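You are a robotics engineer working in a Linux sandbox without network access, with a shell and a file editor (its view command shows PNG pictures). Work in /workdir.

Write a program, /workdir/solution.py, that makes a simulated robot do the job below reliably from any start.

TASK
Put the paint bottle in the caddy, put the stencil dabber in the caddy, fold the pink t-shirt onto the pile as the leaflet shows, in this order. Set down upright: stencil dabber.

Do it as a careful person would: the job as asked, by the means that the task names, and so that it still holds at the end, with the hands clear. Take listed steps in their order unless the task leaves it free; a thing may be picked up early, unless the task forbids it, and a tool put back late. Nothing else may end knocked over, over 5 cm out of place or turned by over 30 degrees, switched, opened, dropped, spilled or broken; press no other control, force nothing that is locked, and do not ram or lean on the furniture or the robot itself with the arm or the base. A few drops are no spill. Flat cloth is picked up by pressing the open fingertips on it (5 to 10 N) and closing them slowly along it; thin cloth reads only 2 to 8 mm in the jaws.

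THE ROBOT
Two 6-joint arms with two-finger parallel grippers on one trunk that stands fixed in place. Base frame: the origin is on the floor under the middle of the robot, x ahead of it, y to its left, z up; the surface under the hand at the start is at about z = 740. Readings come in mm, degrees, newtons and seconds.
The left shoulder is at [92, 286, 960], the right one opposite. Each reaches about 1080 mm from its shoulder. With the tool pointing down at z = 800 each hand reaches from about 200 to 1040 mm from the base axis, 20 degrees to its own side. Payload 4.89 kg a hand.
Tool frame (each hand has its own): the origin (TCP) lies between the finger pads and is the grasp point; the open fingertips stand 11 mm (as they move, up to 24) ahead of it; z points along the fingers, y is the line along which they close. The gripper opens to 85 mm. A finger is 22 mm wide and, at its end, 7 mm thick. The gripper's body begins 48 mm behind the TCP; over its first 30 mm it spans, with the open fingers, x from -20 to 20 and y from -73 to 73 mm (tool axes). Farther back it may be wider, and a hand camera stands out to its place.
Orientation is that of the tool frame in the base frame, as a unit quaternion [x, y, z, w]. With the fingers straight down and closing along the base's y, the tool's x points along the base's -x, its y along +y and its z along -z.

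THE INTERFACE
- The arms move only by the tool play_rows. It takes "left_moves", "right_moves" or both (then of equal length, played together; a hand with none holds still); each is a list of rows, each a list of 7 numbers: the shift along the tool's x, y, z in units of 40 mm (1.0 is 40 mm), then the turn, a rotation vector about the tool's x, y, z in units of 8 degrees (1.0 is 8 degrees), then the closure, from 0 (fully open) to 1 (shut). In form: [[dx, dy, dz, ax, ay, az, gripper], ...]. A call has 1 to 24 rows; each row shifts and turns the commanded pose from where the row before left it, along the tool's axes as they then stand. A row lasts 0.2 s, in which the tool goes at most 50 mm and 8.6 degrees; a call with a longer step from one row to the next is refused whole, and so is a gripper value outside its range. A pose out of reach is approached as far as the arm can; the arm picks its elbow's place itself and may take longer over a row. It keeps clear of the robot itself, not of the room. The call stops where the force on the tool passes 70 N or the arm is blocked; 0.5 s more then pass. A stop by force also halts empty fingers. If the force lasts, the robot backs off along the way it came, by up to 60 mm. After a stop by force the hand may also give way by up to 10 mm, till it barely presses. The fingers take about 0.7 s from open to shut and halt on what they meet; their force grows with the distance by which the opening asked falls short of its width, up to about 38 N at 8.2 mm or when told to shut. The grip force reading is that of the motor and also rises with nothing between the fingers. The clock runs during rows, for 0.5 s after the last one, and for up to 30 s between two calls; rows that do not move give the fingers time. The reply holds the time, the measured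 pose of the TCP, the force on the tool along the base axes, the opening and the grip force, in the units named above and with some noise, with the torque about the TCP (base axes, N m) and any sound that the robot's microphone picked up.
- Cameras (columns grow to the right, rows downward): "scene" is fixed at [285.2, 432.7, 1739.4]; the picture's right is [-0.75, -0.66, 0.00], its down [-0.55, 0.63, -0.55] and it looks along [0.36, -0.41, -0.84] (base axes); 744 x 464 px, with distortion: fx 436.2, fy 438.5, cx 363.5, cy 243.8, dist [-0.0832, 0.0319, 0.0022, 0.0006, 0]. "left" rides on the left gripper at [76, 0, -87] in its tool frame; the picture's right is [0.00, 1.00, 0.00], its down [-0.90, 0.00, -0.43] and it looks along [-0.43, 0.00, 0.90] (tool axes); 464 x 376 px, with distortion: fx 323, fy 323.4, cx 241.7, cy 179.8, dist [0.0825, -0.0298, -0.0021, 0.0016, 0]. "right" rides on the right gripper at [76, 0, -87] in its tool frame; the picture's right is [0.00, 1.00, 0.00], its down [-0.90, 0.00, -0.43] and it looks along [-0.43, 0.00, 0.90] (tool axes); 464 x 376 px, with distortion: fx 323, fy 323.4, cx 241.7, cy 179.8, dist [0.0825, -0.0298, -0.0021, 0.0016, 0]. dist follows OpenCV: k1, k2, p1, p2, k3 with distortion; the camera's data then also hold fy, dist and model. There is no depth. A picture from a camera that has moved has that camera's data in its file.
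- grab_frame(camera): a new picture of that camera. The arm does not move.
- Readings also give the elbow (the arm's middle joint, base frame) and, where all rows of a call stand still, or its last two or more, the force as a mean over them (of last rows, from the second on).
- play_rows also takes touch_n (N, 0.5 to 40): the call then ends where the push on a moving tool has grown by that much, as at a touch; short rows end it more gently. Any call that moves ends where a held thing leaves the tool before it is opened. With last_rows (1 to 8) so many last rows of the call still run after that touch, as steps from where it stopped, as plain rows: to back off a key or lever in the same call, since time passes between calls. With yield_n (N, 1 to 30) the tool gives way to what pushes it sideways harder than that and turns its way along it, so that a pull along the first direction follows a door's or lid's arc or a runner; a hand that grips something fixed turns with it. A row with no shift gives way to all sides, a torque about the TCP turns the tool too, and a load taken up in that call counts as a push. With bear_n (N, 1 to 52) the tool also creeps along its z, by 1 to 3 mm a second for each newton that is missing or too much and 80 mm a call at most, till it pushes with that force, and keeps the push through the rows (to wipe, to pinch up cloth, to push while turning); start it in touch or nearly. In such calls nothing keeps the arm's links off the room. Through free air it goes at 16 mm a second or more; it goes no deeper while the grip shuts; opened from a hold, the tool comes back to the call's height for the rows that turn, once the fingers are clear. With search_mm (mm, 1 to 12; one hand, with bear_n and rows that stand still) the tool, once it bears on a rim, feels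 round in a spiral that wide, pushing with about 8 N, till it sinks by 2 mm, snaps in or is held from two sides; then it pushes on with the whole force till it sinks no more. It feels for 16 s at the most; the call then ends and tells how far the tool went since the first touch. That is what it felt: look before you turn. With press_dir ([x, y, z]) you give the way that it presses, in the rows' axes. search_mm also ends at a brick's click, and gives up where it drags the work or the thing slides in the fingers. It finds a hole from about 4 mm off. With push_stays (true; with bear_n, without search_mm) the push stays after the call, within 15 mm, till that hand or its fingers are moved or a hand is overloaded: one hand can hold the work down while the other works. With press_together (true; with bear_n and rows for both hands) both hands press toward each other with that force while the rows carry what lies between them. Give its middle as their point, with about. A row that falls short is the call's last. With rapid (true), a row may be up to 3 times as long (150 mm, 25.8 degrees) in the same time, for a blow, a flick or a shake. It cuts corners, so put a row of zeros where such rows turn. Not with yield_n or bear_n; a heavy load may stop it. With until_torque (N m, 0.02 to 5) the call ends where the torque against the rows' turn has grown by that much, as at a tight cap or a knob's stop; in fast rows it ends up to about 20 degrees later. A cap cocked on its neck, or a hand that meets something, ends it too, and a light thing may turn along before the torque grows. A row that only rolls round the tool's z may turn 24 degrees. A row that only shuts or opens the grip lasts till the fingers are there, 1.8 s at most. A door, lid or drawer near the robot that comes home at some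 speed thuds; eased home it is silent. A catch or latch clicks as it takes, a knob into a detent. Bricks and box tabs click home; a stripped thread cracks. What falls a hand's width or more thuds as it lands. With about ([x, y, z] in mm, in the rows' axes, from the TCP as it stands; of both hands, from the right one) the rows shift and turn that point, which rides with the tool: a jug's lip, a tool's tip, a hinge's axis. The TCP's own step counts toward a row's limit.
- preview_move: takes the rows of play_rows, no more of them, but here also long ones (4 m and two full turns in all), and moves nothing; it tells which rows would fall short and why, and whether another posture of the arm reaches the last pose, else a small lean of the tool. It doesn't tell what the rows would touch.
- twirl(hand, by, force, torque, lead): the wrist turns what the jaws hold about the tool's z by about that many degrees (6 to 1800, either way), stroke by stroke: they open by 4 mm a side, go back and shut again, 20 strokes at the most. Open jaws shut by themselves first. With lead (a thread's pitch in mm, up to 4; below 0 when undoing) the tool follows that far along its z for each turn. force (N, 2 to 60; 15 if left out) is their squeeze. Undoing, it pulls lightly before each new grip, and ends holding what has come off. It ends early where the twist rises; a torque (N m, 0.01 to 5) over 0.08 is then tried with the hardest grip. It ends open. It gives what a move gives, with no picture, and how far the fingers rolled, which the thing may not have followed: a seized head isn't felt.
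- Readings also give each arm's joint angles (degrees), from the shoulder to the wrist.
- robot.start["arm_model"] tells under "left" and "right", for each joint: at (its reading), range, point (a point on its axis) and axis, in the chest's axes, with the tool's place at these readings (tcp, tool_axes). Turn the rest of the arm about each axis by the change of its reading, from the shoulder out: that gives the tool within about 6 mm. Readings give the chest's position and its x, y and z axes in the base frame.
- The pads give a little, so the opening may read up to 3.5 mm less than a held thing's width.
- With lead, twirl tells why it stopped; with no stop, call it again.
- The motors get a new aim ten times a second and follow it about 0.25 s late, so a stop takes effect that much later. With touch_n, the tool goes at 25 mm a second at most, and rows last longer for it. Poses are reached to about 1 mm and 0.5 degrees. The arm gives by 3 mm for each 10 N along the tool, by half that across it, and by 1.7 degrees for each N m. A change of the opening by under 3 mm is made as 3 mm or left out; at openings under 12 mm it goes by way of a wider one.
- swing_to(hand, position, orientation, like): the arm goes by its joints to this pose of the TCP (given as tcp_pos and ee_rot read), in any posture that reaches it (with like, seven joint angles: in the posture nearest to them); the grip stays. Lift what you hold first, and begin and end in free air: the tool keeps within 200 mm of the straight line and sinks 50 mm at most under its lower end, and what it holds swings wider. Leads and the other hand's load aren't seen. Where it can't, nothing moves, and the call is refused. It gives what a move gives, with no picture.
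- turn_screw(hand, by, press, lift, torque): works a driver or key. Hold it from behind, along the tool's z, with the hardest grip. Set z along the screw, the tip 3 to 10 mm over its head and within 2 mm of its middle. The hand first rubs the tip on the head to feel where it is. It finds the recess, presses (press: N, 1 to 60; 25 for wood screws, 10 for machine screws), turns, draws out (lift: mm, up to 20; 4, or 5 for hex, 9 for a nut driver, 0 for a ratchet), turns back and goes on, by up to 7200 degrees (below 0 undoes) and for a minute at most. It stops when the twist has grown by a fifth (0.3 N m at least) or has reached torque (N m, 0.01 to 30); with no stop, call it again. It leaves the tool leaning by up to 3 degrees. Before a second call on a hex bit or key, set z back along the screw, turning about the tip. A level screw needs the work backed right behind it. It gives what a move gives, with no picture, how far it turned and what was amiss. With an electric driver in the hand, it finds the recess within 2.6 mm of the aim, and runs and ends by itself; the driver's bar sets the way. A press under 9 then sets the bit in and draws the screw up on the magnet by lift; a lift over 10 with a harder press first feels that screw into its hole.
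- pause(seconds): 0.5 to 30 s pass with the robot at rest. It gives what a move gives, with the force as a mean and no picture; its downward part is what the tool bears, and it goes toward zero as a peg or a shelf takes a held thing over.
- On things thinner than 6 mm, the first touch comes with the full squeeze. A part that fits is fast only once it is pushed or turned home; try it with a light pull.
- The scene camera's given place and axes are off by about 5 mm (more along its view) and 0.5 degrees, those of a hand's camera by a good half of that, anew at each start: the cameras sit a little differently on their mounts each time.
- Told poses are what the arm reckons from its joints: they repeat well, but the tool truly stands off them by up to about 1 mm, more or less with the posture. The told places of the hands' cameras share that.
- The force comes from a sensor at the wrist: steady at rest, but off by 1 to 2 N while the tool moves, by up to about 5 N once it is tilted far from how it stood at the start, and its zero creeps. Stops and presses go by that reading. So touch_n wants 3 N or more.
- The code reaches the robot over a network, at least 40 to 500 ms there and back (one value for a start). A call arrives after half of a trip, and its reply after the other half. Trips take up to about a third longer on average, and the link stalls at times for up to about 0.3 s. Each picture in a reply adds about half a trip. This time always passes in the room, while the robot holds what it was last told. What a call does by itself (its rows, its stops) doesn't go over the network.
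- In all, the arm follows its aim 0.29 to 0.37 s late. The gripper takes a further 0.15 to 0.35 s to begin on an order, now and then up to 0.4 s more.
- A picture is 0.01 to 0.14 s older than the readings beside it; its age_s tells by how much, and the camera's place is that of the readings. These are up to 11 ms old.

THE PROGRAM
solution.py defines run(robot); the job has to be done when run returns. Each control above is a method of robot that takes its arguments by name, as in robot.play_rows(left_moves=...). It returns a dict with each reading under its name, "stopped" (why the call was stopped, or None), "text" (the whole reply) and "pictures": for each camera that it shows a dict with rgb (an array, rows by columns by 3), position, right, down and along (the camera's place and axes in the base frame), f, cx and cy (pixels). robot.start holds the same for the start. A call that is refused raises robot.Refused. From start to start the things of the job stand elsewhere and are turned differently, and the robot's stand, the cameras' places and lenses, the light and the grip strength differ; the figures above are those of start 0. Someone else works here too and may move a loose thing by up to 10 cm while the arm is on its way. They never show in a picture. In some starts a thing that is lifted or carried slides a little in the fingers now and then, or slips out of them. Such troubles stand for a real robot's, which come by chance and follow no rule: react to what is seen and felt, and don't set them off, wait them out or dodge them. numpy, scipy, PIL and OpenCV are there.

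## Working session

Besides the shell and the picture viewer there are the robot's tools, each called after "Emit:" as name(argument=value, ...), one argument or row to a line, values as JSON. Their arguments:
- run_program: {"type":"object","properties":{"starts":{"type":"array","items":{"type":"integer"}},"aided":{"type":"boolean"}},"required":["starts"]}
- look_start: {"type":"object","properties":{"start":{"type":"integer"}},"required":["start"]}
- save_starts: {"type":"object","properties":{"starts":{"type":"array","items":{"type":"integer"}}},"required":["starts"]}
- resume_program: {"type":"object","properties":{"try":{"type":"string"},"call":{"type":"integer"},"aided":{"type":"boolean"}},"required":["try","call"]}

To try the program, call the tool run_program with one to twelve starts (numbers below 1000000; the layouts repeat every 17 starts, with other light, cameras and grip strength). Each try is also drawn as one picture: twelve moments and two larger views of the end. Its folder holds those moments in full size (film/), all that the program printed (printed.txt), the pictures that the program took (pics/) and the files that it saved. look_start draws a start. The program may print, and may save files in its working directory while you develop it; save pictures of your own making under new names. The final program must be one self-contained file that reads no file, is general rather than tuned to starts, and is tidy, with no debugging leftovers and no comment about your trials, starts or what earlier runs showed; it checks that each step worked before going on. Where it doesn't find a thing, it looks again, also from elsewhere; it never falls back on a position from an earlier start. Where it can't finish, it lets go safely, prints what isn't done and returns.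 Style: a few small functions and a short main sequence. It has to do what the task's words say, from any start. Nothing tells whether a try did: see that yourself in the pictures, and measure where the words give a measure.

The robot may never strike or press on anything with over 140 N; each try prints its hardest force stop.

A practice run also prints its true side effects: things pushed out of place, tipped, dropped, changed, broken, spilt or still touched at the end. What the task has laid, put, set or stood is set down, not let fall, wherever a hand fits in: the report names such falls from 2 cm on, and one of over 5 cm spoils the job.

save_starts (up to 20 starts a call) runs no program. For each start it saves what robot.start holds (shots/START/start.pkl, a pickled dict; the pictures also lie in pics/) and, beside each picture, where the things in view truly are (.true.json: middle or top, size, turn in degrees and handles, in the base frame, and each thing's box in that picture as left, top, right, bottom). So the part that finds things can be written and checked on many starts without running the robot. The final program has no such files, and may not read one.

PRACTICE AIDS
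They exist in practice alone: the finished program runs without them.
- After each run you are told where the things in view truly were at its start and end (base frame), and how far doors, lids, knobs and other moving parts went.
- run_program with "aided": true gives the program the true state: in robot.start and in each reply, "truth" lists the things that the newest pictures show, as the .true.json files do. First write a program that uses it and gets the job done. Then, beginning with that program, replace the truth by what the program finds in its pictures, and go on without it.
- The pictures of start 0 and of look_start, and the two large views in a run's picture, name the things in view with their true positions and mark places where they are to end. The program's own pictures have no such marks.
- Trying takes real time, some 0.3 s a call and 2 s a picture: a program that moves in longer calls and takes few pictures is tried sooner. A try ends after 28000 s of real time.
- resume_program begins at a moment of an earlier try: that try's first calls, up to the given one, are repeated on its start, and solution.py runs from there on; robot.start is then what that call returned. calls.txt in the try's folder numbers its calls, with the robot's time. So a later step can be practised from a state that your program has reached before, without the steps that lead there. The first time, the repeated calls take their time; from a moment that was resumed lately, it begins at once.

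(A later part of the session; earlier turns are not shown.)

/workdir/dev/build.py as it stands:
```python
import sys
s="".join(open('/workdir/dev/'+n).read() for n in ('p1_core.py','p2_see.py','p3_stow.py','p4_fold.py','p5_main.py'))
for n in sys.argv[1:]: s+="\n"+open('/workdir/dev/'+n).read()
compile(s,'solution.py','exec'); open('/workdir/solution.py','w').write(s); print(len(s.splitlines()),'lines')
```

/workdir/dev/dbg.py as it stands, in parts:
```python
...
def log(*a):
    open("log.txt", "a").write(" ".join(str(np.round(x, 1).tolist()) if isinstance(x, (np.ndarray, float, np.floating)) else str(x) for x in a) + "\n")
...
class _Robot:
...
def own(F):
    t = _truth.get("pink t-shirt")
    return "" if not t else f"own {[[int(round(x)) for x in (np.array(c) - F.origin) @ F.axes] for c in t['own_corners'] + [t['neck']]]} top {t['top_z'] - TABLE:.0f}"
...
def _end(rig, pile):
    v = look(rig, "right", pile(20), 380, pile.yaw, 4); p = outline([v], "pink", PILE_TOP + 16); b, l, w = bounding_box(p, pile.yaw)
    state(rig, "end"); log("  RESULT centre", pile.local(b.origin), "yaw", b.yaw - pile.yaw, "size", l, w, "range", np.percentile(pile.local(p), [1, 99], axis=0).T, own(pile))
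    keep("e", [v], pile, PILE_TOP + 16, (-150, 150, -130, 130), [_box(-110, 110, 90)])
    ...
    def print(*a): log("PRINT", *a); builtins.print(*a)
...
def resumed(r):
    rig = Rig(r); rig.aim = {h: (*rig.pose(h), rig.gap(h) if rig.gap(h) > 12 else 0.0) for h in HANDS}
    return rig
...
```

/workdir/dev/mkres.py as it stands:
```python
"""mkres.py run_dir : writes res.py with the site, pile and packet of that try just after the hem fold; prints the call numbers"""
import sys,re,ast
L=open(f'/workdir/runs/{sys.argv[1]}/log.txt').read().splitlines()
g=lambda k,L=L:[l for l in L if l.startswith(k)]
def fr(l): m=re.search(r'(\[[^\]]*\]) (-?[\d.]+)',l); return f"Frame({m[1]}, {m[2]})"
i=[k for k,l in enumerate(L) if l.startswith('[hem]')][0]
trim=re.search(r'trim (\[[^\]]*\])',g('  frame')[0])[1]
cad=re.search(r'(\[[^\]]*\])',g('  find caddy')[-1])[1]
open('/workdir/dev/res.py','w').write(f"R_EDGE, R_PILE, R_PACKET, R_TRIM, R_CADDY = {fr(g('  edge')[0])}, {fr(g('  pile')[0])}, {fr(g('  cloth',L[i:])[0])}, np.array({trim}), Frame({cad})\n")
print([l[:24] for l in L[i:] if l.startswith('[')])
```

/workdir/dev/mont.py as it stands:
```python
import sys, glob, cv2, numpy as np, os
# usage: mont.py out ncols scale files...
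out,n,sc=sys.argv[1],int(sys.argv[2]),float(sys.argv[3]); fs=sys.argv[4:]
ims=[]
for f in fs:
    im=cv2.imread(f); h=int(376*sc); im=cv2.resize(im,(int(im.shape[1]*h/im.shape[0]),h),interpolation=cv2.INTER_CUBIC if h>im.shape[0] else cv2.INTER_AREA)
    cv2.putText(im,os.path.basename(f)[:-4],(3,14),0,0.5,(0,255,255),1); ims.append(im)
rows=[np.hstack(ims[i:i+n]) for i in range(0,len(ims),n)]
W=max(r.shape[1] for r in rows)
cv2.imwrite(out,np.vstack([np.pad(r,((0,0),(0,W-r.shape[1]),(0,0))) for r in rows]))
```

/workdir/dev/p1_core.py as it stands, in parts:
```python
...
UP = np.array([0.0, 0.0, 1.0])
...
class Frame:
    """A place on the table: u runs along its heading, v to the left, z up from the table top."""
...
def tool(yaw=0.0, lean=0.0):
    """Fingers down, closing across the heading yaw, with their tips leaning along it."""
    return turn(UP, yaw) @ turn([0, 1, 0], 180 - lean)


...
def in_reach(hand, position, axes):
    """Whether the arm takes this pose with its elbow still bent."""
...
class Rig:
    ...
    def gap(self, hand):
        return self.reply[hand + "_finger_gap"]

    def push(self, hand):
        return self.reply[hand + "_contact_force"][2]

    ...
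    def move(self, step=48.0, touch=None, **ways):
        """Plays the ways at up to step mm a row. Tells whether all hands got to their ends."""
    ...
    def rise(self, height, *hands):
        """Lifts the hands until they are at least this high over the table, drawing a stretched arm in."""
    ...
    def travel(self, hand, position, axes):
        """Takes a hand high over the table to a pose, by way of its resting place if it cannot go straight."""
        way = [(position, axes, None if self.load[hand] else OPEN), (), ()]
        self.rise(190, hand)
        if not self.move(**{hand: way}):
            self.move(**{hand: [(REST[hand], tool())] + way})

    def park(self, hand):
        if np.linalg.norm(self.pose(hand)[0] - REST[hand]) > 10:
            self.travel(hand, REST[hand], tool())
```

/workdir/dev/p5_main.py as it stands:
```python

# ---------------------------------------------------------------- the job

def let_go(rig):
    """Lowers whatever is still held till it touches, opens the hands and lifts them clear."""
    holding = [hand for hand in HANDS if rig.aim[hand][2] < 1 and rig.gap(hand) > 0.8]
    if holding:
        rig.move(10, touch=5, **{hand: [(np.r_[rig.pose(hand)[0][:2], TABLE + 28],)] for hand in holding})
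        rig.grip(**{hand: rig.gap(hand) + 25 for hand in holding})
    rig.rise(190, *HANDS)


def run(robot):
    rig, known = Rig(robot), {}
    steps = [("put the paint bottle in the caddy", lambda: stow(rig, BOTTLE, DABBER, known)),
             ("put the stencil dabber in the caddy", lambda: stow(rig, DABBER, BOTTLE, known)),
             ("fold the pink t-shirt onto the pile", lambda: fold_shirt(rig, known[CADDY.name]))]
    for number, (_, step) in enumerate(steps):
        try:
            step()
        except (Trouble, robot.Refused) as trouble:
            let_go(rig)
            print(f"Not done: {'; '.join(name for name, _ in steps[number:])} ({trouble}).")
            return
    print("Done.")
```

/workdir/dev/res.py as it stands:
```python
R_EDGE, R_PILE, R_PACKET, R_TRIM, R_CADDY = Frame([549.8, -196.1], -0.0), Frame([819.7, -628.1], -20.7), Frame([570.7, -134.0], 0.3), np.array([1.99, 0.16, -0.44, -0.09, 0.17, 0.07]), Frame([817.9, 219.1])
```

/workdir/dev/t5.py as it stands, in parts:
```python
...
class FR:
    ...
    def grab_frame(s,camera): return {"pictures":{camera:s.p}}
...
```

Emit:
run_program(
  starts=[5,11,15,1,9,3,7,2,6,8,12,13],
  aided=true,
)

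```text
start 5: the program ran to its end; ended at 540 s after 263 calls; force stops 0; side effects: none; picture: runs/041_start5/film.png
truly, at the start (base frame, mm): paint bottle middle [565.0, 165.0, 782.0], turned -171.0 degrees; caddy top [704.0, 136.0, 744.0], turned 44.0 degrees; stencil dabber middle [630.0, -24.0, 768.0], turned -109.0 degrees; pink t-shirt middle [776.0, -230.0, 742.0], its own corners (two of the hem, then the upper outer ends) [[544.0, -397.0, 742.0], [545.0, -64.0, 742.0], [891.0, 22.0, 743.0], [891.0, -483.0, 743.0]], the middle of its top edge [979.0, -230.0, 742.0], 100% lying open; caddy middle [704.0, 136.0, 757.0], turned 44.0 degrees; folded green t-shirt middle [760.0, -617.0, 771.0], turned -69.0 degrees
truly, at the end (base frame, mm): paint bottle middle [681.0, 159.0, 786.0], turned 174.0 degrees; caddy top [704.0, 136.0, 744.0], turned 44.0 degrees; stencil dabber middle [723.0, 114.0, 772.0], turned -96.0 degrees; pink t-shirt middle [758.0, -619.0, 795.0], its own corners (two of the hem, then the upper outer ends) [[840.0, -505.0, 761.0], [864.0, -619.0, 783.0], [760.0, -562.0, 793.0], [797.0, -672.0, 799.0]], the middle of its top edge [862.0, -588.0, 792.0], 26% lying open; folded green t-shirt middle [760.0, -617.0, 771.0], turned -69.0 degrees; folded green t-shirt middle [762.0, -623.0, 750.0], turned -72.0 degrees
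Done.

start 11: the program ran to its end; ended at 398 s after 245 calls; force stops 0; side effects: none; picture: runs/041_start11/film.png
truly, at the start (base frame, mm): paint bottle middle [556.0, 208.0, 782.0], turned -26.0 degrees; caddy top [812.0, 269.0, 744.0], turned 0.0 degrees; stencil dabber middle [709.0, 233.0, 768.0], turned 176.0 degrees; pink t-shirt middle [798.0, -126.0, 742.0], its own corners (two of the hem, then the upper outer ends) [[565.0, -291.0, 742.0], [568.0, 42.0, 742.0], [915.0, 125.0, 743.0], [911.0, -380.0, 743.0]], the middle of its top edge [1001.0, -128.0, 742.0], 100% lying open; caddy middle [812.0, 269.0, 757.0], turned 0.0 degrees
truly, at the end (base frame, mm): paint bottle middle [813.0, 302.0, 786.0], turned -10.0 degrees; caddy top [812.0, 269.0, 744.0], turned 0.0 degrees; stencil dabber middle [812.0, 239.0, 772.0], turned 163.0 degrees; pink t-shirt middle [663.0, -529.0, 795.0], its own corners (two of the hem, then the upper outer ends) [[757.0, -476.0, 783.0], [776.0, -530.0, 791.0], [659.0, -461.0, 791.0], [700.0, -576.0, 798.0]], the middle of its top edge [768.0, -491.0, 795.0], 26% lying open; folded green t-shirt middle [675.0, -524.0, 771.0], turned -74.0 degrees; folded green t-shirt middle [677.0, -527.0, 750.0], turned -77.0 degrees
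Done.

start 15: the program ran to its end; ended at 470 s after 264 calls; force stops 0; side effects: none; picture: runs/041_start15/film.png
truly, at the start (base frame, mm): paint bottle middle [683.0, 88.0, 782.0], turned 102.0 degrees; caddy top [881.0, 116.0, 744.0], turned -57.0 degrees; stencil dabber middle [548.0, 73.0, 768.0], turned 51.0 degrees; pink t-shirt middle [776.0, -230.0, 742.0], its own corners (two of the hem, then the upper outer ends) [[544.0, -397.0, 742.0], [545.0, -64.0, 742.0], [891.0, 22.0, 743.0], [891.0, -483.0, 743.0]], the middle of its top edge [979.0, -230.0, 742.0], 100% lying open; caddy middle [881.0, 116.0, 757.0], turned -57.0 degrees
truly, at the end (base frame, mm): paint bottle middle [907.0, 134.0, 786.0], turned 111.0 degrees; caddy top [881.0, 116.0, 744.0], turned -57.0 degrees; stencil dabber middle [856.0, 100.0, 772.0], turned 65.0 degrees; pink t-shirt middle [721.0, -675.0, 794.0], its own corners (two of the hem, then the upper outer ends) [[849.0, -629.0, 775.0], [807.0, -776.0, 777.0], [751.0, -619.0, 795.0], [741.0, -734.0, 791.0]], the middle of its top edge [828.0, -697.0, 787.0], 28% lying open; folded green t-shirt middle [721.0, -688.0, 750.0], turned -107.0 degrees
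Done.

start 1: the program ran to its end; ended at 420 s after 270 calls; force stops 0; side effects: none; picture: runs/041_start1/film.png
truly, at the start (base frame, mm): paint bottle middle [559.0, 314.0, 782.0], turned -149.0 degrees; caddy top [760.0, 255.0, 744.0], turned -87.0 degrees; stencil dabber middle [444.0, 212.0, 768.0], turned 11.0 degrees; pink t-shirt middle [654.0, -85.0, 742.0], its own corners (two of the hem, then the upper outer ends) [[418.0, -245.0, 742.0], [427.0, 88.0, 742.0], [776.0, 164.0, 743.0], [762.0, -341.0, 743.0]], the middle of its top edge [857.0, -91.0, 742.0], 100% lying open; caddy middle [760.0, 255.0, 757.0], turned -87.0 degrees; folded green t-shirt middle [578.0, -447.0, 771.0], turned -70.0 degrees
truly, at the end (base frame, mm): paint bottle middle [790.0, 256.0, 786.0], turned -149.0 degrees; caddy top [760.0, 255.0, 744.0], turned -87.0 degrees; stencil dabber middle [728.0, 252.0, 772.0], turned 26.0 degrees; pink t-shirt middle [557.0, -450.0, 795.0], its own corners (two of the hem, then the upper outer ends) [[656.0, -386.0, 789.0], [644.0, -437.0, 783.0], [560.0, -394.0, 791.0], [592.0, -495.0, 791.0]], the middle of its top edge [662.0, -414.0, 790.0], 26% lying open; folded green t-shirt middle [578.0, -447.0, 771.0], turned -70.0 degrees; folded green t-shirt middle [581.0, -453.0, 750.0], turned -73.0 degrees
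Not done: fold the pink t-shirt onto the pile (the shirt lies 23 mm off the pile's edges).

start 9: the program ran to its end; ended at 476 s after 261 calls; force stops 0; side effects: none; picture: runs/041_start9/film.png
truly, at the start (base frame, mm): paint bottle middle [610.0, 96.0, 782.0], turned -133.0 degrees; caddy top [734.0, 216.0, 744.0], turned -60.0 degrees; stencil dabber middle [546.0, 195.0, 768.0], turned -60.0 degrees; pink t-shirt middle [637.0, -120.0, 742.0], its own corners (two of the hem, then the upper outer ends) [[408.0, -290.0, 742.0], [403.0, 43.0, 742.0], [748.0, 134.0, 742.0], [755.0, -371.0, 743.0]], the middle of its top edge [840.0, -117.0, 742.0], 100% lying open; caddy middle [734.0, 216.0, 757.0], turned -60.0 degrees
truly, at the end (base frame, mm): paint bottle middle [758.0, 234.0, 786.0], turned -178.0 degrees; caddy top [734.0, 216.0, 744.0], turned -60.0 degrees; stencil dabber middle [705.0, 203.0, 772.0], turned -54.0 degrees; pink t-shirt middle [634.0, -523.0, 796.0], its own corners (two of the hem, then the upper outer ends) [[757.0, -509.0, 789.0], [728.0, -600.0, 783.0], [669.0, -478.0, 793.0], [638.0, -592.0, 793.0]], the middle of its top edge [739.0, -553.0, 791.0], 25% lying open; folded green t-shirt middle [640.0, -522.0, 771.0], turned -100.0 degrees; folded green t-shirt middle [637.0, -535.0, 750.0], turned -103.0 degrees
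Done.

start 3: the program ran to its end; ended at 417 s after 257 calls; force stops 0; side effects: none; picture: runs/041_start3/film.png
truly, at the start (base frame, mm): paint bottle middle [621.0, 167.0, 782.0], turned -135.0 degrees; caddy top [819.0, 219.0, 744.0], turned -90.0 degrees; stencil dabber middle [619.0, 52.0, 768.0], turned 122.0 degrees; pink t-shirt middle [806.0, -191.0, 742.0], its own corners (two of the hem, then the upper outer ends) [[578.0, -362.0, 742.0], [571.0, -29.0, 742.0], [916.0, 64.0, 743.0], [926.0, -441.0, 743.0]], the middle of its top edge [1009.0, -187.0, 742.0], 100% lying open; caddy middle [819.0, 219.0, 757.0], turned -90.0 degrees
truly, at the end (base frame, mm): paint bottle middle [851.0, 219.0, 786.0], turned -125.0 degrees; caddy top [819.0, 219.0, 744.0], turned -90.0 degrees; stencil dabber middle [788.0, 218.0, 772.0], turned 140.0 degrees; pink t-shirt middle [820.0, -625.0, 796.0], its own corners (two of the hem, then the upper outer ends) [[935.0, -638.0, 786.0], [903.0, -664.0, 783.0], [853.0, -579.0, 796.0], [815.0, -694.0, 797.0]], the middle of its top edge [920.0, -672.0, 798.0], 25% lying open; folded green t-shirt middle [823.0, -629.0, 771.0], turned -111.0 degrees; folded green t-shirt middle [817.0, -633.0, 750.0], turned -114.0 degrees
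Done.

start 7: the program ran to its end; ended at 423 s after 245 calls; force stops 0; side effects: none; picture: runs/041_start7/film.png
truly, at the start (base frame, mm): paint bottle middle [570.0, 210.0, 782.0], turned -40.0 degrees; caddy top [840.0, 239.0, 744.0], turned -105.0 degrees; stencil dabber middle [679.0, 189.0, 768.0], turned -140.0 degrees; pink t-shirt middle [754.0, -140.0, 742.0], its own corners (two of the hem, then the upper outer ends) [[530.0, -316.0, 742.0], [516.0, 17.0, 742.0], [856.0, 116.0, 744.0], [879.0, -387.0, 743.0]], the middle of its top edge [957.0, -131.0, 742.0], 100% lying open; caddy middle [840.0, 239.0, 757.0], turned -105.0 degrees
truly, at the end (base frame, mm): paint bottle middle [868.0, 231.0, 786.0], turned -31.0 degrees; caddy top [840.0, 239.0, 744.0], turned -105.0 degrees; stencil dabber middle [809.0, 247.0, 772.0], turned -170.0 degrees; pink t-shirt middle [737.0, -519.0, 795.0], its own corners (two of the hem, then the upper outer ends) [[855.0, -480.0, 789.0], [826.0, -547.0, 783.0], [761.0, -468.0, 792.0], [754.0, -580.0, 795.0]], the middle of its top edge [849.0, -522.0, 795.0], 25% lying open; folded green t-shirt middle [743.0, -524.0, 771.0], turned -92.0 degrees; folded green t-shirt middle [742.0, -535.0, 750.0], turned -95.0 degrees
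Done.

start 2: the program ran to its end; ended at 425 s after 257 calls; force stops 0; side effects: none; picture: runs/041_start2/film.png
truly, at the start (base frame, mm): paint bottle middle [561.0, 17.0, 782.0], turned -84.0 degrees; caddy top [627.0, 177.0, 744.0], turned 94.0 degrees; stencil dabber middle [796.0, 16.0, 768.0], turned -172.0 degrees; pink t-shirt middle [775.0, -293.0, 742.0], its own corners (two of the hem, then the upper outer ends) [[551.0, -469.0, 742.0], [537.0, -137.0, 742.0], [879.0, -36.0, 743.0], [901.0, -540.0, 743.0]], the middle of its top edge [978.0, -284.0, 742.0], 100% lying open; caddy middle [627.0, 177.0, 757.0], turned 94.0 degrees
truly, at the end (base frame, mm): paint bottle middle [594.0, 174.0, 786.0], turned -70.0 degrees; caddy top [627.0, 177.0, 744.0], turned 94.0 degrees; stencil dabber middle [656.0, 180.0, 772.0], turned -165.0 degrees; pink t-shirt middle [683.0, -671.0, 794.0], its own corners (two of the hem, then the upper outer ends) [[785.0, -611.0, 786.0], [807.0, -709.0, 792.0], [694.0, -610.0, 793.0], [719.0, -727.0, 801.0]], the middle of its top edge [792.0, -652.0, 787.0], 26% lying open; caddy middle [627.0, 177.0, 757.0], turned 94.0 degrees
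Done.

start 6: the program ran to its end; ended at 463 s after 275 calls; force stops 0; side effects: none; picture: runs/041_start6/film.png
truly, at the start (base frame, mm): paint bottle middle [443.0, 307.0, 782.0], turned 64.0 degrees; caddy top [613.0, 185.0, 744.0], turned -20.0 degrees; stencil dabber middle [474.0, 200.0, 768.0], turned 9.0 degrees; pink t-shirt middle [704.0, -145.0, 742.0], its own corners (two of the hem, then the upper outer ends) [[475.0, -314.0, 742.0], [471.0, 19.0, 742.0], [816.0, 109.0, 743.0], [822.0, -396.0, 743.0]], the middle of its top edge [907.0, -143.0, 742.0], 100% lying open; caddy middle [613.0, 185.0, 757.0], turned -20.0 degrees
truly, at the end (base frame, mm): paint bottle middle [623.0, 212.0, 786.0], turned 59.0 degrees; caddy top [613.0, 185.0, 744.0], turned -20.0 degrees; stencil dabber middle [602.0, 152.0, 772.0], turned 1.0 degrees; pink t-shirt middle [656.0, -562.0, 795.0], its own corners (two of the hem, then the upper outer ends) [[774.0, -494.0, 789.0], [769.0, -602.0, 792.0], [677.0, -510.0, 791.0], [676.0, -633.0, 788.0]], the middle of its top edge [767.0, -573.0, 793.0], 26% lying open; folded green t-shirt middle [674.0, -560.0, 771.0], turned -84.0 degrees; folded green t-shirt middle [676.0, -565.0, 750.0], turned -86.0 degrees; caddy middle [613.0, 185.0, 757.0], turned -20.0 degrees
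Done.

start 8: the program ran to its end; ended at 420 s after 254 calls; force stops 0; side effects: none; picture: runs/041_start8/film.png
truly, at the start (base frame, mm): paint bottle middle [735.0, 200.0, 782.0], turned -16.0 degrees; caddy top [854.0, 248.0, 744.0], turned -109.0 degrees; stencil dabber middle [746.0, 131.0, 768.0], turned 115.0 degrees; pink t-shirt middle [850.0, -121.0, 742.0], its own corners (two of the hem, then the upper outer ends) [[608.0, -271.0, 742.0], [630.0, 61.0, 742.0], [982.0, 123.0, 743.0], [947.0, -380.0, 743.0]], the middle of its top edge [1052.0, -134.0, 742.0], 100% lying open; caddy middle [854.0, 248.0, 757.0], turned -109.0 degrees
truly, at the end (base frame, mm): paint bottle middle [881.0, 238.0, 786.0], turned -64.0 degrees; caddy top [854.0, 248.0, 744.0], turned -109.0 degrees; stencil dabber middle [824.0, 258.0, 772.0], turned -147.0 degrees; pink t-shirt middle [806.0, -581.0, 796.0], its own corners (two of the hem, then the upper outer ends) [[887.0, -512.0, 783.0], [914.0, -579.0, 783.0], [791.0, -529.0, 796.0], [850.0, -632.0, 797.0]], the middle of its top edge [911.0, -556.0, 794.0], 24% lying open; folded green t-shirt middle [810.0, -580.0, 771.0], turned -72.0 degrees; folded green t-shirt middle [812.0, -584.0, 750.0], turned -75.0 degrees
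Done.

start 12: the program ran to its end; ended at 527 s after 271 calls; force stops 0; side effects: none; picture: runs/041_start12/film.png
truly, at the start (base frame, mm): paint bottle middle [727.0, 120.0, 782.0], turned 29.0 degrees; caddy top [929.0, 136.0, 744.0], turned -121.0 degrees; stencil dabber middle [638.0, 185.0, 768.0], turned 38.0 degrees; pink t-shirt middle [807.0, -239.0, 742.0], its own corners (two of the hem, then the upper outer ends) [[565.0, -390.0, 742.0], [587.0, -57.0, 742.0], [938.0, 6.0, 743.0], [905.0, -498.0, 743.0]], the middle of its top edge [1009.0, -252.0, 742.0], 100% lying open
truly, at the end (base frame, mm): paint bottle middle [955.0, 120.0, 786.0], turned 46.0 degrees; caddy top [929.0, 136.0, 744.0], turned -121.0 degrees; stencil dabber middle [902.0, 152.0, 772.0], turned 46.0 degrees; pink t-shirt middle [757.0, -683.0, 794.0], its own corners (two of the hem, then the upper outer ends) [[880.0, -664.0, 783.0], [844.0, -773.0, 782.0], [795.0, -625.0, 793.0], [767.0, -744.0, 797.0]], the middle of its top edge [860.0, -719.0, 800.0], 26% lying open; folded green t-shirt middle [761.0, -680.0, 771.0], turned -108.0 degrees; folded green t-shirt middle [757.0, -687.0, 750.0], turned -110.0 degrees
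Done.

start 13: the program ran to its end; ended at 539 s after 271 calls; force stops 0; side effects: none; picture: runs/041_start13/film.png
truly, at the start (base frame, mm): paint bottle middle [736.0, 265.0, 782.0], turned 92.0 degrees; caddy top [638.0, 82.0, 744.0], turned -101.0 degrees; stencil dabber middle [507.0, 74.0, 768.0], turned 70.0 degrees; pink t-shirt middle [740.0, -184.0, 742.0], its own corners (two of the hem, then the upper outer ends) [[501.0, -339.0, 742.0], [517.0, -7.0, 742.0], [867.0, 62.0, 743.0], [842.0, -442.0, 743.0]], the middle of its top edge [943.0, -194.0, 742.0], 100% lying open; caddy middle [638.0, 82.0, 757.0], turned -101.0 degrees
truly, at the end (base frame, mm): paint bottle middle [668.0, 78.0, 786.0], turned 74.0 degrees; caddy top [638.0, 82.0, 744.0], turned -101.0 degrees; stencil dabber middle [607.0, 89.0, 772.0], turned 50.0 degrees; pink t-shirt middle [738.0, -562.0, 794.0], its own corners (two of the hem, then the upper outer ends) [[851.0, -484.0, 790.0], [850.0, -652.0, 783.0], [752.0, -499.0, 791.0], [765.0, -618.0, 794.0]], the middle of its top edge [850.0, -553.0, 783.0], 27% lying open; folded green t-shirt middle [747.0, -562.0, 771.0], turned -86.0 degrees; folded green t-shirt middle [749.0, -569.0, 750.0], turned -89.0 degrees
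Done.
```

```bash
cd /workdir; cat > dev/H <<'E'
#!/usr/bin/env python3
import sys,glob,re,ast,cv2,numpy as np
ims=[]
for d in sorted(glob.glob(f'/workdir/runs/{sys.argv[1]}_start*'),key=lambda d:int(d.split('start')[-1])):
    L=open(d+'/log.txt').read().splitlines(); s=d.split('start')[-1]; o=[]
    for l in L:
        if 'H pats' in l: o.append('pats'+l[-1])
        elif l.startswith('    H') and len(sys.argv)>2:
            c=ast.literal_eval(re.search(r'own (.*) top',l)[1]); o.append(f"{l.split()[1]} {c[0]}{c[1]} n{c[4][0]}".replace(' ',''))
        if '!!' in l or 'Not done' in l or 'Error' in l: o.append(l[:130])
    r=[l for l in L if 'RESULT' in l]
    if r:
        c=ast.literal_eval(re.search(r'own (.*) top',r[-1])[1])
        o.append('\n      '+re.sub(r'\.\d','',r[-1].split(' own')[0][9:]).replace(', ',',')+f' hem {c[0]}{c[1]} '.replace(', ',',')+r[-1][-6:])
    print(s,*o)
    e=sorted(glob.glob(d+'/e[0-9]*.png'))
    if e:
        im=cv2.imread(e[-1]); cv2.putText(im,s,(3,16),0,0.6,(0,255,255),2); ims.append(im)
while len(ims)%6: ims.append(ims[0]*0)
cv2.imwrite('/tmp/m.png',np.vstack([np.hstack(ims[k:k+6]) for k in range(0,len(ims),6)]))
E
chmod +x dev/H; dev/H 041 1
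```

```text
1 pats0 lift[127,-24,99][126,34,113]n123 lift+[132,-24,99][126,32,113]n126 spun[140,27,98][100,-33,91]n153 spun+[137,26,99][92,0,93]n155 spun++[138,27,99][93,-8,92]n154 PRINT Not done: fold the pink t-shirt onto the pile (the shirt lies 23 mm off the pile's edges). 
      centre [-13,3] yaw -2 size 238 176 range [[-133,106],[-85,92]] hem [97,30,49][67,-14,43] top 74
2 pats1 lift[139,-21,108][125,31,106]n135 lift+[138,-20,108][124,30,106]n135 spun[131,15,104][145,-36,96]n137 spun+[131,12,104][146,-37,97]n135 spun++[132,13,104][145,-38,97]n135 
      centre [3,2] yaw -1 size 227 180 range [[-110,115],[-88,94]] hem [107,34,46][105,-66,52] top 72
3 pats0 lift[135,-31,103][129,34,96]n146 lift+[133,-30,102][127,32,95]n144 spun[139,21,98][97,-12,75]n146 spun+[135,21,98][98,-4,75]n143 spun++[133,20,98][97,-3,76]n142 
      centre [4,1] yaw -1 size 224 175 range [[-108,116],[-86,91]] hem [112,31,46][91,-4,43] top 74
5 pats0 lift[142,-73,81][130,35,103]n144 lift+[143,-76,82][129,34,103]n144 spun[111,65,75][106,-41,85]n136 spun+[104,62,74][101,-37,84]n133 spun++[105,65,75][103,-35,84]n134 
      centre [7,-0] yaw 1 size 236 182 range [[-110,122],[-91,92]] hem [116,75,21][98,-40,43] top 73
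6 pats0 lift[125,-37,94][123,31,104]n122 lift+[123,-37,94][122,32,104]n122 spun[127,40,90][147,-35,95]n156 spun+[136,37,91][147,-39,95]n154 spun++[132,36,91][147,-38,95]n154 
      centre [-9,2] yaw -6 size 226 190 range [[-125,106],[-100,90]] hem [109,55,49][92,-52,52] top 74
7 pats0 lift[122,-39,96][135,34,99]n127 lift+[121,-38,95][134,34,99]n125 spun[148,39,91][103,-36,84]n162 spun+[144,38,91][99,-21,83]n165 spun++[142,38,91][98,-24,83]n165 
      centre [3,3] yaw -0 size 230 175 range [[-111,117],[-84,90]] hem [113,49,49][86,-19,43] top 72
8 pats0 lift[162,-51,78][129,35,91]n133 lift+[164,-52,78][128,36,91]n134 spun[95,39,74][108,-32,86]n145 spun+[97,39,73][109,-27,86]n145 spun++[95,38,73][108,-28,85]n144 
      centre [5,-4] yaw -2 size 229 169 range [[-109,120],[-87,83]] hem [97,41,43][102,-31,43] top 74
9 pats1 lift[126,-23,99][127,29,106]n138 lift+[123,-22,99][125,30,107]n135 spun[142,24,98][140,-31,101]n136 spun+[145,24,98][141,-32,101]n138 spun++[142,23,98][141,-32,101]n136 
      centre [2,-5] yaw -3 size 230 177 range [[-113,118],[-97,86]] hem [114,35,49][101,-60,43] top 78
11 pats0 lift[164,-34,82][129,19,114]n130 lift+[165,-37,82][129,18,114]n132 spun[97,27,76][147,-24,105]n144 spun+[92,23,76][144,-26,105]n140 spun++[94,25,76][145,-26,105]n142 
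      centre [-5,-0] yaw 2 size 230 182 range [[-120,109],[-93,89]] hem [94,23,43][97,-34,51] top 70
12 pats1 lift[100,-64,91][139,21,104]n145 lift+[98,-61,90][138,19,104]n146 spun[130,48,80][133,-28,91]n135 spun+[114,52,80][127,-31,88]n134 spun++[110,51,80][124,-31,88]n134 
      centre [6,-2] yaw 1 size 232 181 range [[-110,120],[-93,88]] hem [111,52,43][109,-63,42] top 74
13 pats0 lift[120,-24,102][134,47,100]n129 lift+[121,-26,101][130,47,100]n130 spun[131,42,94][124,-65,94]n138 spun+[135,44,95][129,-66,95]n141 spun++[136,43,94][130,-66,95]n141 
      centre [0,-2] yaw 0 size 231 183 range [[-115,114],[-93,89]] hem [112,70,50][98,-97,43] top 73
15 pats0 lift[111,-43,96][138,34,94]n139 lift+[107,-42,97][135,34,93]n137 spun[153,57,94][107,-70,85]n153 spun+[150,56,93][108,-72,86]n152 spun++[150,56,93][109,-72,86]n153 
      centre [4,-2] yaw 1 size 225 196 range [[-108,116],[-98,97]] hem [111,77,35][104,-76,37] top 73
```

View /tmp/m.png

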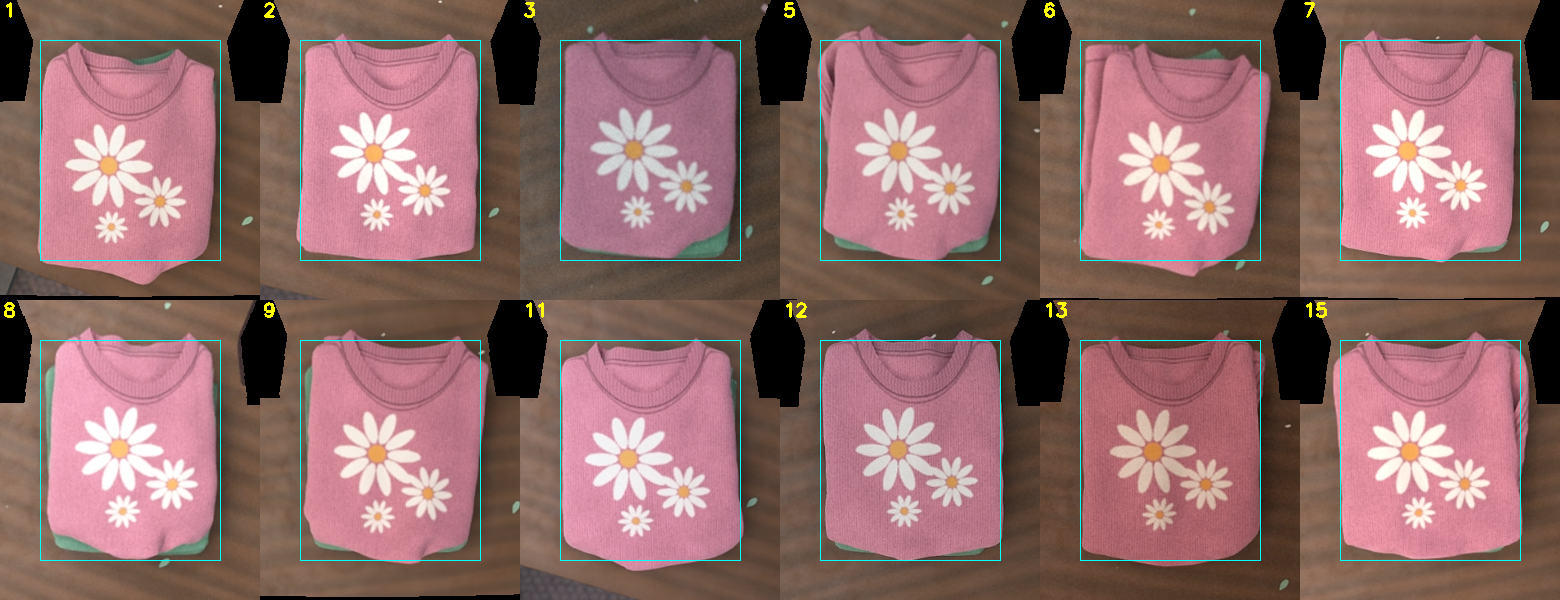

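```bash
cd /workdir; for s in 1 2 3 5 6 7 8 9 11 12 13 15; do f=runs/041_start$s/log.txt; echo $s $(grep "  tilt" $f | cut -c8- | tr '\n' ' ') $(grep "^\[back_off" $f | tail -1 | sed 's/.*| r//') $(grep RESULT $f | head -1 | sed 's/ own.*top/ top/; s/, /,/g; s/  RESULT//'); done; python3 dev/mont.py /tmp/m.png 6 1 $(for s in 1 6 11 3 5 9; do ls runs/041_start$s/e[0-9]*.png | head -1; done)
```

```text
1 140.0 135.1 [501, -479, 812] F=0.3 gap=4.0 centre [-14.3,2.2] yaw -4.6 size 239.2 177.0 range [[-134.4,107.5],[-86.8,93.1]] top 82
2 120.2 139.6 [610, -688, 812] F=2.3 gap=3.6 centre [7.2,0.9] yaw -2.0 size 229.2 179.8 range [[-107.1,118.9],[-87.9,93.5]] top 81
3 110.0 140.2 [743, -598, 811] F=-1.3 gap=4.1 centre [8.4,2.8] yaw -1.8 size 218.4 174.3 range [[-101.0,117.1],[-82.3,92.1]] top 82
5 119.8 139.7 [682, -645, 812] F=-1.4 gap=3.4 centre [12.7,-0.3] yaw 1.5 size 233.6 181.5 range [[-103.6,127.7],[-91.1,92.0]] top 85
6 139.8 139.7 [590, -574, 811] F=2.2 gap=3.7 centre [-10.9,2.9] yaw -5.8 size 231.9 184.6 range [[-128.8,107.7],[-96.2,92.2]] top 81
7 115.3 139.5 [657, -522, 811] F=0.1 gap=4.1 centre [3.2,0.7] yaw -1.2 size 226.0 174.2 range [[-109.9,115.8],[-86.3,89.2]] top 80
8 110.4 139.7 [729, -606, 812] F=-1.7 gap=4.0 centre [10.4,-4.2] yaw -3.9 size 224.2 174.0 range [[-100.6,124.2],[-87.7,87.1]] top 85
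9 140.1 139.4 [556, -514, 811] F=1.7 gap=4.0 centre [7.4,-2.2] yaw -4.1 size 224.8 171.9 range [[-106.8,120.1],[-92.8,87.2]] top 84
11 120.0 140.0 [594, -545, 811] F=5.4 gap=3.9 centre [-4.5,4.4] yaw 6.1 size 233.5 181.6 range [[-122.0,113.1],[-94.0,91.7]] top 80
12 105.1 139.7 [681, -654, 812] F=-0.5 gap=4.0 centre [6.5,-2.4] yaw 0.6 size 229.0 181.5 range [[-107.7,120.5],[-92.8,88.4]] top 80
13 125.3 139.8 [662, -574, 812] F=1.2 gap=3.6 centre [1.5,-2.0] yaw 1.7 size 229.7 181.7 range [[-112.9,115.5],[-94.7,87.0]] top 79
15 119.9 139.5 [644, -658, 811] F=1.1 gap=3.7 centre [7.5,-0.9] yaw 0.8 size 221.7 193.8 range [[-102.9,116.9],[-96.7,96.8]] top 84
```

View /tmp/m.png

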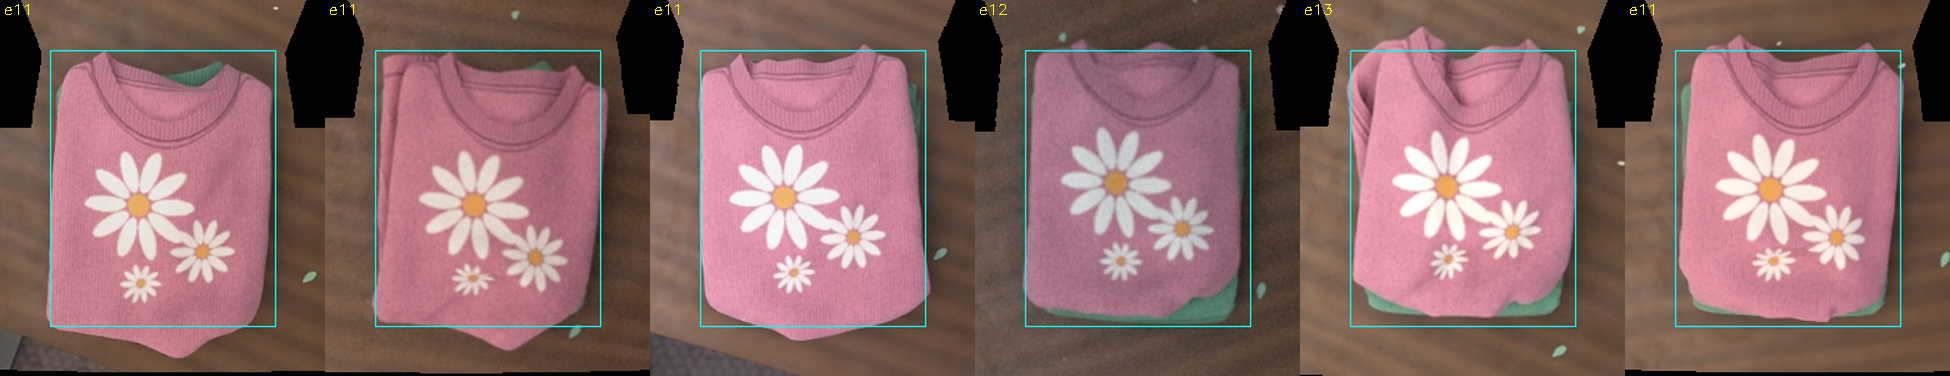

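```bash
cd /workdir; grep "^\[back_off" runs/041_start6/log.txt | cut -c1-40; python3 dev/mkres.py 041_start6; cd dev; cat > v9.py <<'E'
def witness(rig, shots, pile):
    v = rig.robot.grab_frame(camera="left")["pictures"]["left"]["rgb"]; shots.append(cv2.resize(v[::-1, ::-1, ::-1][110:250, 130:330], None, fx=2.3, fy=2.3, interpolation=cv2.INTER_CUBIC))
    log("    w", rig.push("right"), rig.gap("right"), own(pile))
def variant(r):
    rig = resumed(r); rig.trim["right"] = R_TRIM; pile = R_PILE; shots = []
    for d in range(300, 700, 20):
        eye = Frame(pile(-70), pile.yaw - 90)(-d, 0, 130); axes = tool(pile.yaw - 90, 78 - 25.5); pos = eye - axes @ [76, 0, -87]
        if in_reach("left", pos, axes): break
    rig.travel("left", pos, axes); witness(rig, shots, pile)
    position, axes, _ = rig.aim["right"]
    opened = position + axes[:, 1] * np.sign(axes[:, 1] @ (pile.axes[:, 0] + UP)) * (GAP - rig.gap("right")) / 2
    rig.move(8, right=[(opened, None, GAP), (), ()]); witness(rig, shots, pile)
    for k in (9, 18, 27, 36):
        rig.move(8, right=[(opened - k * pile.axes[:, 0] + RISE * k * UP,)]); witness(rig, shots, pile)
    rig.rise(120, "right"); witness(rig, shots, pile); rig.rise(190, "right"); witness(rig, shots, pile)
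    cv2.imwrite("w.png", np.vstack([np.hstack(shots[:4]), np.hstack(shots[4:])])); rig.park("left"); _end(rig, pile)
GAP, RISE = 36, 0
E
python3 build.py dbg.py res.py v9.py
```

```text
[back_off] c207 t=331 real=1122 | l [623
[back_off] c253 t=416 real=1675 | l [419
['[hem] c209 t=336 real=11', '[pat] c215 t=351 real=12', '[press] c221 t=364 real=', '[take_end (46, -11) hang', '[back_off] c253 t=416 re', '[turned] c255 t=421 real', '[end] c257 t=425 real=17', '[pat] c263 t=448 real=19', '[end] c273 t=460 real=19']
1118 lines
```

Emit:
resume_program(
  try="041_start6",
  call=253,
  aided=true,
)

```text
start 6: the program ran to its end; ended at 444 s after 20 calls; force stops 0; side effects: none; picture: runs/042_start6/film.png
truly, at the start (base frame, mm): paint bottle middle [443.0, 307.0, 782.0], turned 64.0 degrees; caddy top [613.0, 185.0, 744.0], turned -20.0 degrees; stencil dabber middle [474.0, 200.0, 768.0], turned 9.0 degrees; pink t-shirt middle [704.0, -145.0, 742.0], its own corners (two of the hem, then the upper outer ends) [[475.0, -314.0, 742.0], [471.0, 19.0, 742.0], [816.0, 109.0, 743.0], [822.0, -396.0, 743.0]], the middle of its top edge [907.0, -143.0, 742.0], 100% lying open; caddy middle [613.0, 185.0, 757.0], turned -20.0 degrees
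truly, at the end (base frame, mm): stencil dabber middle [602.0, 152.0, 772.0], turned 1.0 degrees; pink t-shirt middle [656.0, -561.0, 797.0], its own corners (two of the hem, then the upper outer ends) [[775.0, -496.0, 789.0], [772.0, -601.0, 790.0], [676.0, -510.0, 794.0], [675.0, -628.0, 788.0]], the middle of its top edge [768.0, -570.0, 797.0], 26% lying open; folded green t-shirt middle [674.0, -560.0, 771.0], turned -84.0 degrees; folded green t-shirt middle [676.0, -565.0, 750.0], turned -86.0 degrees; caddy middle [613.0, 185.0, 757.0], turned -20.0 degrees
```

```bash
cd /workdir; sed 's/, /,/g' runs/042_start6/log.txt | cut -c1-170
```

```text
    w 1.5 3.7 own [[116,59,48],[110,-52,50],[19,51,59],[12,-64,48],[107,-11,56]] top 81
    w 0.7 35.5 own [[117,59,48],[111,-52,50],[19,51,58],[13,-64,48],[108,-11,56]] top 93
    w 2.1 35.5 own [[117,59,48],[111,-52,50],[19,51,58],[12,-64,49],[107,-11,56]] top 91
    w 0.6 35.5 own [[117,59,48],[110,-52,51],[18,51,58],[11,-65,48],[107,-12,57]] top 84
    w 1.5 35.5 own [[114,56,48],[104,-51,50],[16,51,57],[5,-66,48],[102,-16,58]] top 84
    w 1.3 35.5 own [[110,53,49],[95,-51,51],[10,49,54],[-4,-67,48],[95,-20,58]] top 83
    w 0.8 35.5 own [[110,53,49],[95,-51,50],[11,49,54],[-4,-67,48],[95,-20,57]] top 95
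    w 0.5 35.5 own [[110,53,49],[95,-51,50],[10,50,54],[-5,-67,48],[95,-20,57]] top 81
[end] c20 t=443 real=950 | l [421,381,1057] F=0.5 gap=85.1 | r [704,-558,1012] F=-0.4 gap=85.1
  RESULT centre [-11.0,2.9] yaw -6.1 size 231.6 184.9 range [[-129.2,107.0],[-96.9,92.6]] own [[110,53,49],[95,-51,50],[10,50,54],[-5,-67,48],[95,-20,57]] top 81
```

View /workdir/runs/042_start6/w.png

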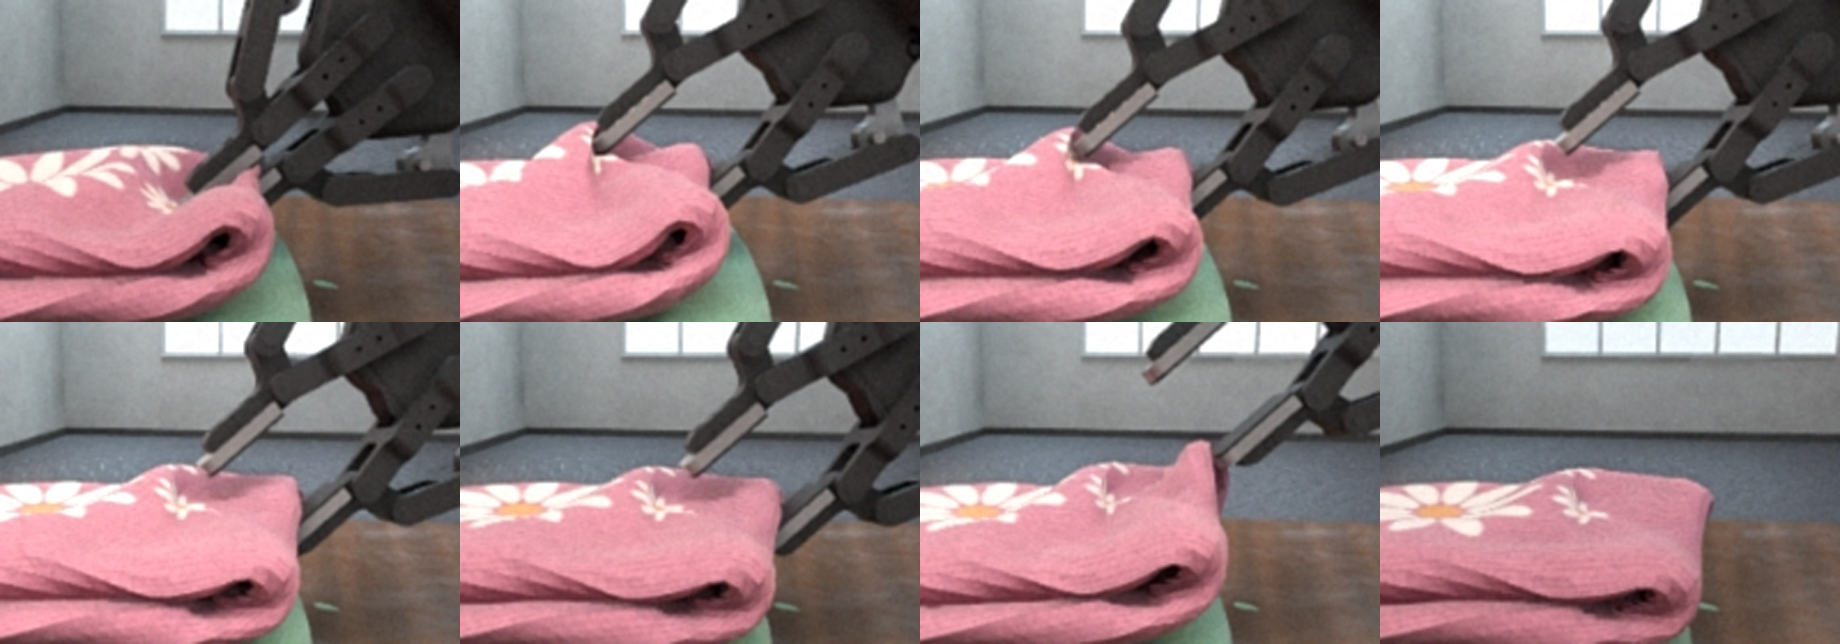

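```bash
cd /workdir/dev; sed -i 's/^GAP, RISE = .*/GAP, RISE = 26, 0.7/' v9.py; python3 build.py dbg.py res.py v9.py
```

```text
1118 lines
```

Emit:
resume_program(
  try="041_start6",
  call=253,
  aided=true,
)

```text
start 6: the program ran to its end; ended at 444 s after 20 calls; force stops 0; side effects: none; picture: runs/043_start6/film.png
truly, at the start (base frame, mm): paint bottle middle [443.0, 307.0, 782.0], turned 64.0 degrees; caddy top [613.0, 185.0, 744.0], turned -20.0 degrees; stencil dabber middle [474.0, 200.0, 768.0], turned 9.0 degrees; pink t-shirt middle [704.0, -145.0, 742.0], its own corners (two of the hem, then the upper outer ends) [[475.0, -314.0, 742.0], [471.0, 19.0, 742.0], [816.0, 109.0, 743.0], [822.0, -396.0, 743.0]], the middle of its top edge [907.0, -143.0, 742.0], 100% lying open; caddy middle [613.0, 185.0, 757.0], turned -20.0 degrees
truly, at the end (base frame, mm): stencil dabber middle [602.0, 152.0, 772.0], turned 1.0 degrees; pink t-shirt middle [668.0, -559.0, 798.0], its own corners (two of the hem, then the upper outer ends) [[780.0, -489.0, 788.0], [787.0, -600.0, 790.0], [685.0, -508.0, 798.0], [691.0, -623.0, 789.0]], the middle of its top edge [779.0, -560.0, 796.0], 26% lying open; folded green t-shirt middle [674.0, -560.0, 771.0], turned -84.0 degrees; folded green t-shirt middle [676.0, -565.0, 750.0], turned -86.0 degrees; caddy middle [613.0, 185.0, 757.0], turned -20.0 degrees
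```

```bash
cd /workdir; sed 's/, /,/g' runs/043_start6/log.txt | cut -c1-170; python3 - <<'E'
import cv2,glob,numpy as np
w=cv2.resize(cv2.imread('runs/043_start6/w.png'),None,fx=0.7,fy=0.7); e=cv2.imread(glob.glob('runs/043_start6/e0*.png')[0]); e=cv2.resize(e,(int(260*w.shape[0]/300),w.shape[0])); cv2.imwrite('/tmp/m.png',np.hstack([w,e]))
E
```

```text
    w 1.2 3.7 own [[116,59,48],[110,-52,50],[19,51,59],[12,-64,48],[107,-11,56]] top 81
    w 1.7 25.5 own [[117,59,48],[111,-52,50],[19,51,58],[12,-64,49],[107,-11,56]] top 89
    w 1.4 25.5 own [[117,59,48],[111,-52,50],[19,51,58],[12,-64,48],[107,-11,56]] top 88
    w 0.5 25.5 own [[116,59,48],[111,-52,50],[19,51,58],[12,-64,49],[107,-11,56]] top 88
    w 1.0 25.5 own [[116,59,48],[110,-52,50],[19,51,58],[12,-64,49],[107,-11,56]] top 89
    w 1.0 25.5 own [[116,59,48],[110,-52,50],[19,51,58],[12,-64,49],[107,-11,56]] top 84
    w 1.1 25.5 own [[116,59,48],[110,-52,50],[19,51,58],[12,-64,49],[107,-11,56]] top 83
    w 0.5 25.5 own [[116,59,48],[110,-52,50],[19,51,58],[12,-64,49],[107,-11,56]] top 83
[end] c20 t=443 real=129 | l [425,380,1059] F=0.4 gap=85.1 | r [703,-558,1012] F=-0.2 gap=85.1
  RESULT centre [3.0,0.6] yaw -1.1 size 226.5 179.4 range [[-110.5,115.7],[-90.5,88.8]] own [[116,59,48],[110,-52,50],[19,51,58],[12,-64,49],[107,-11,56]] top 83
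```

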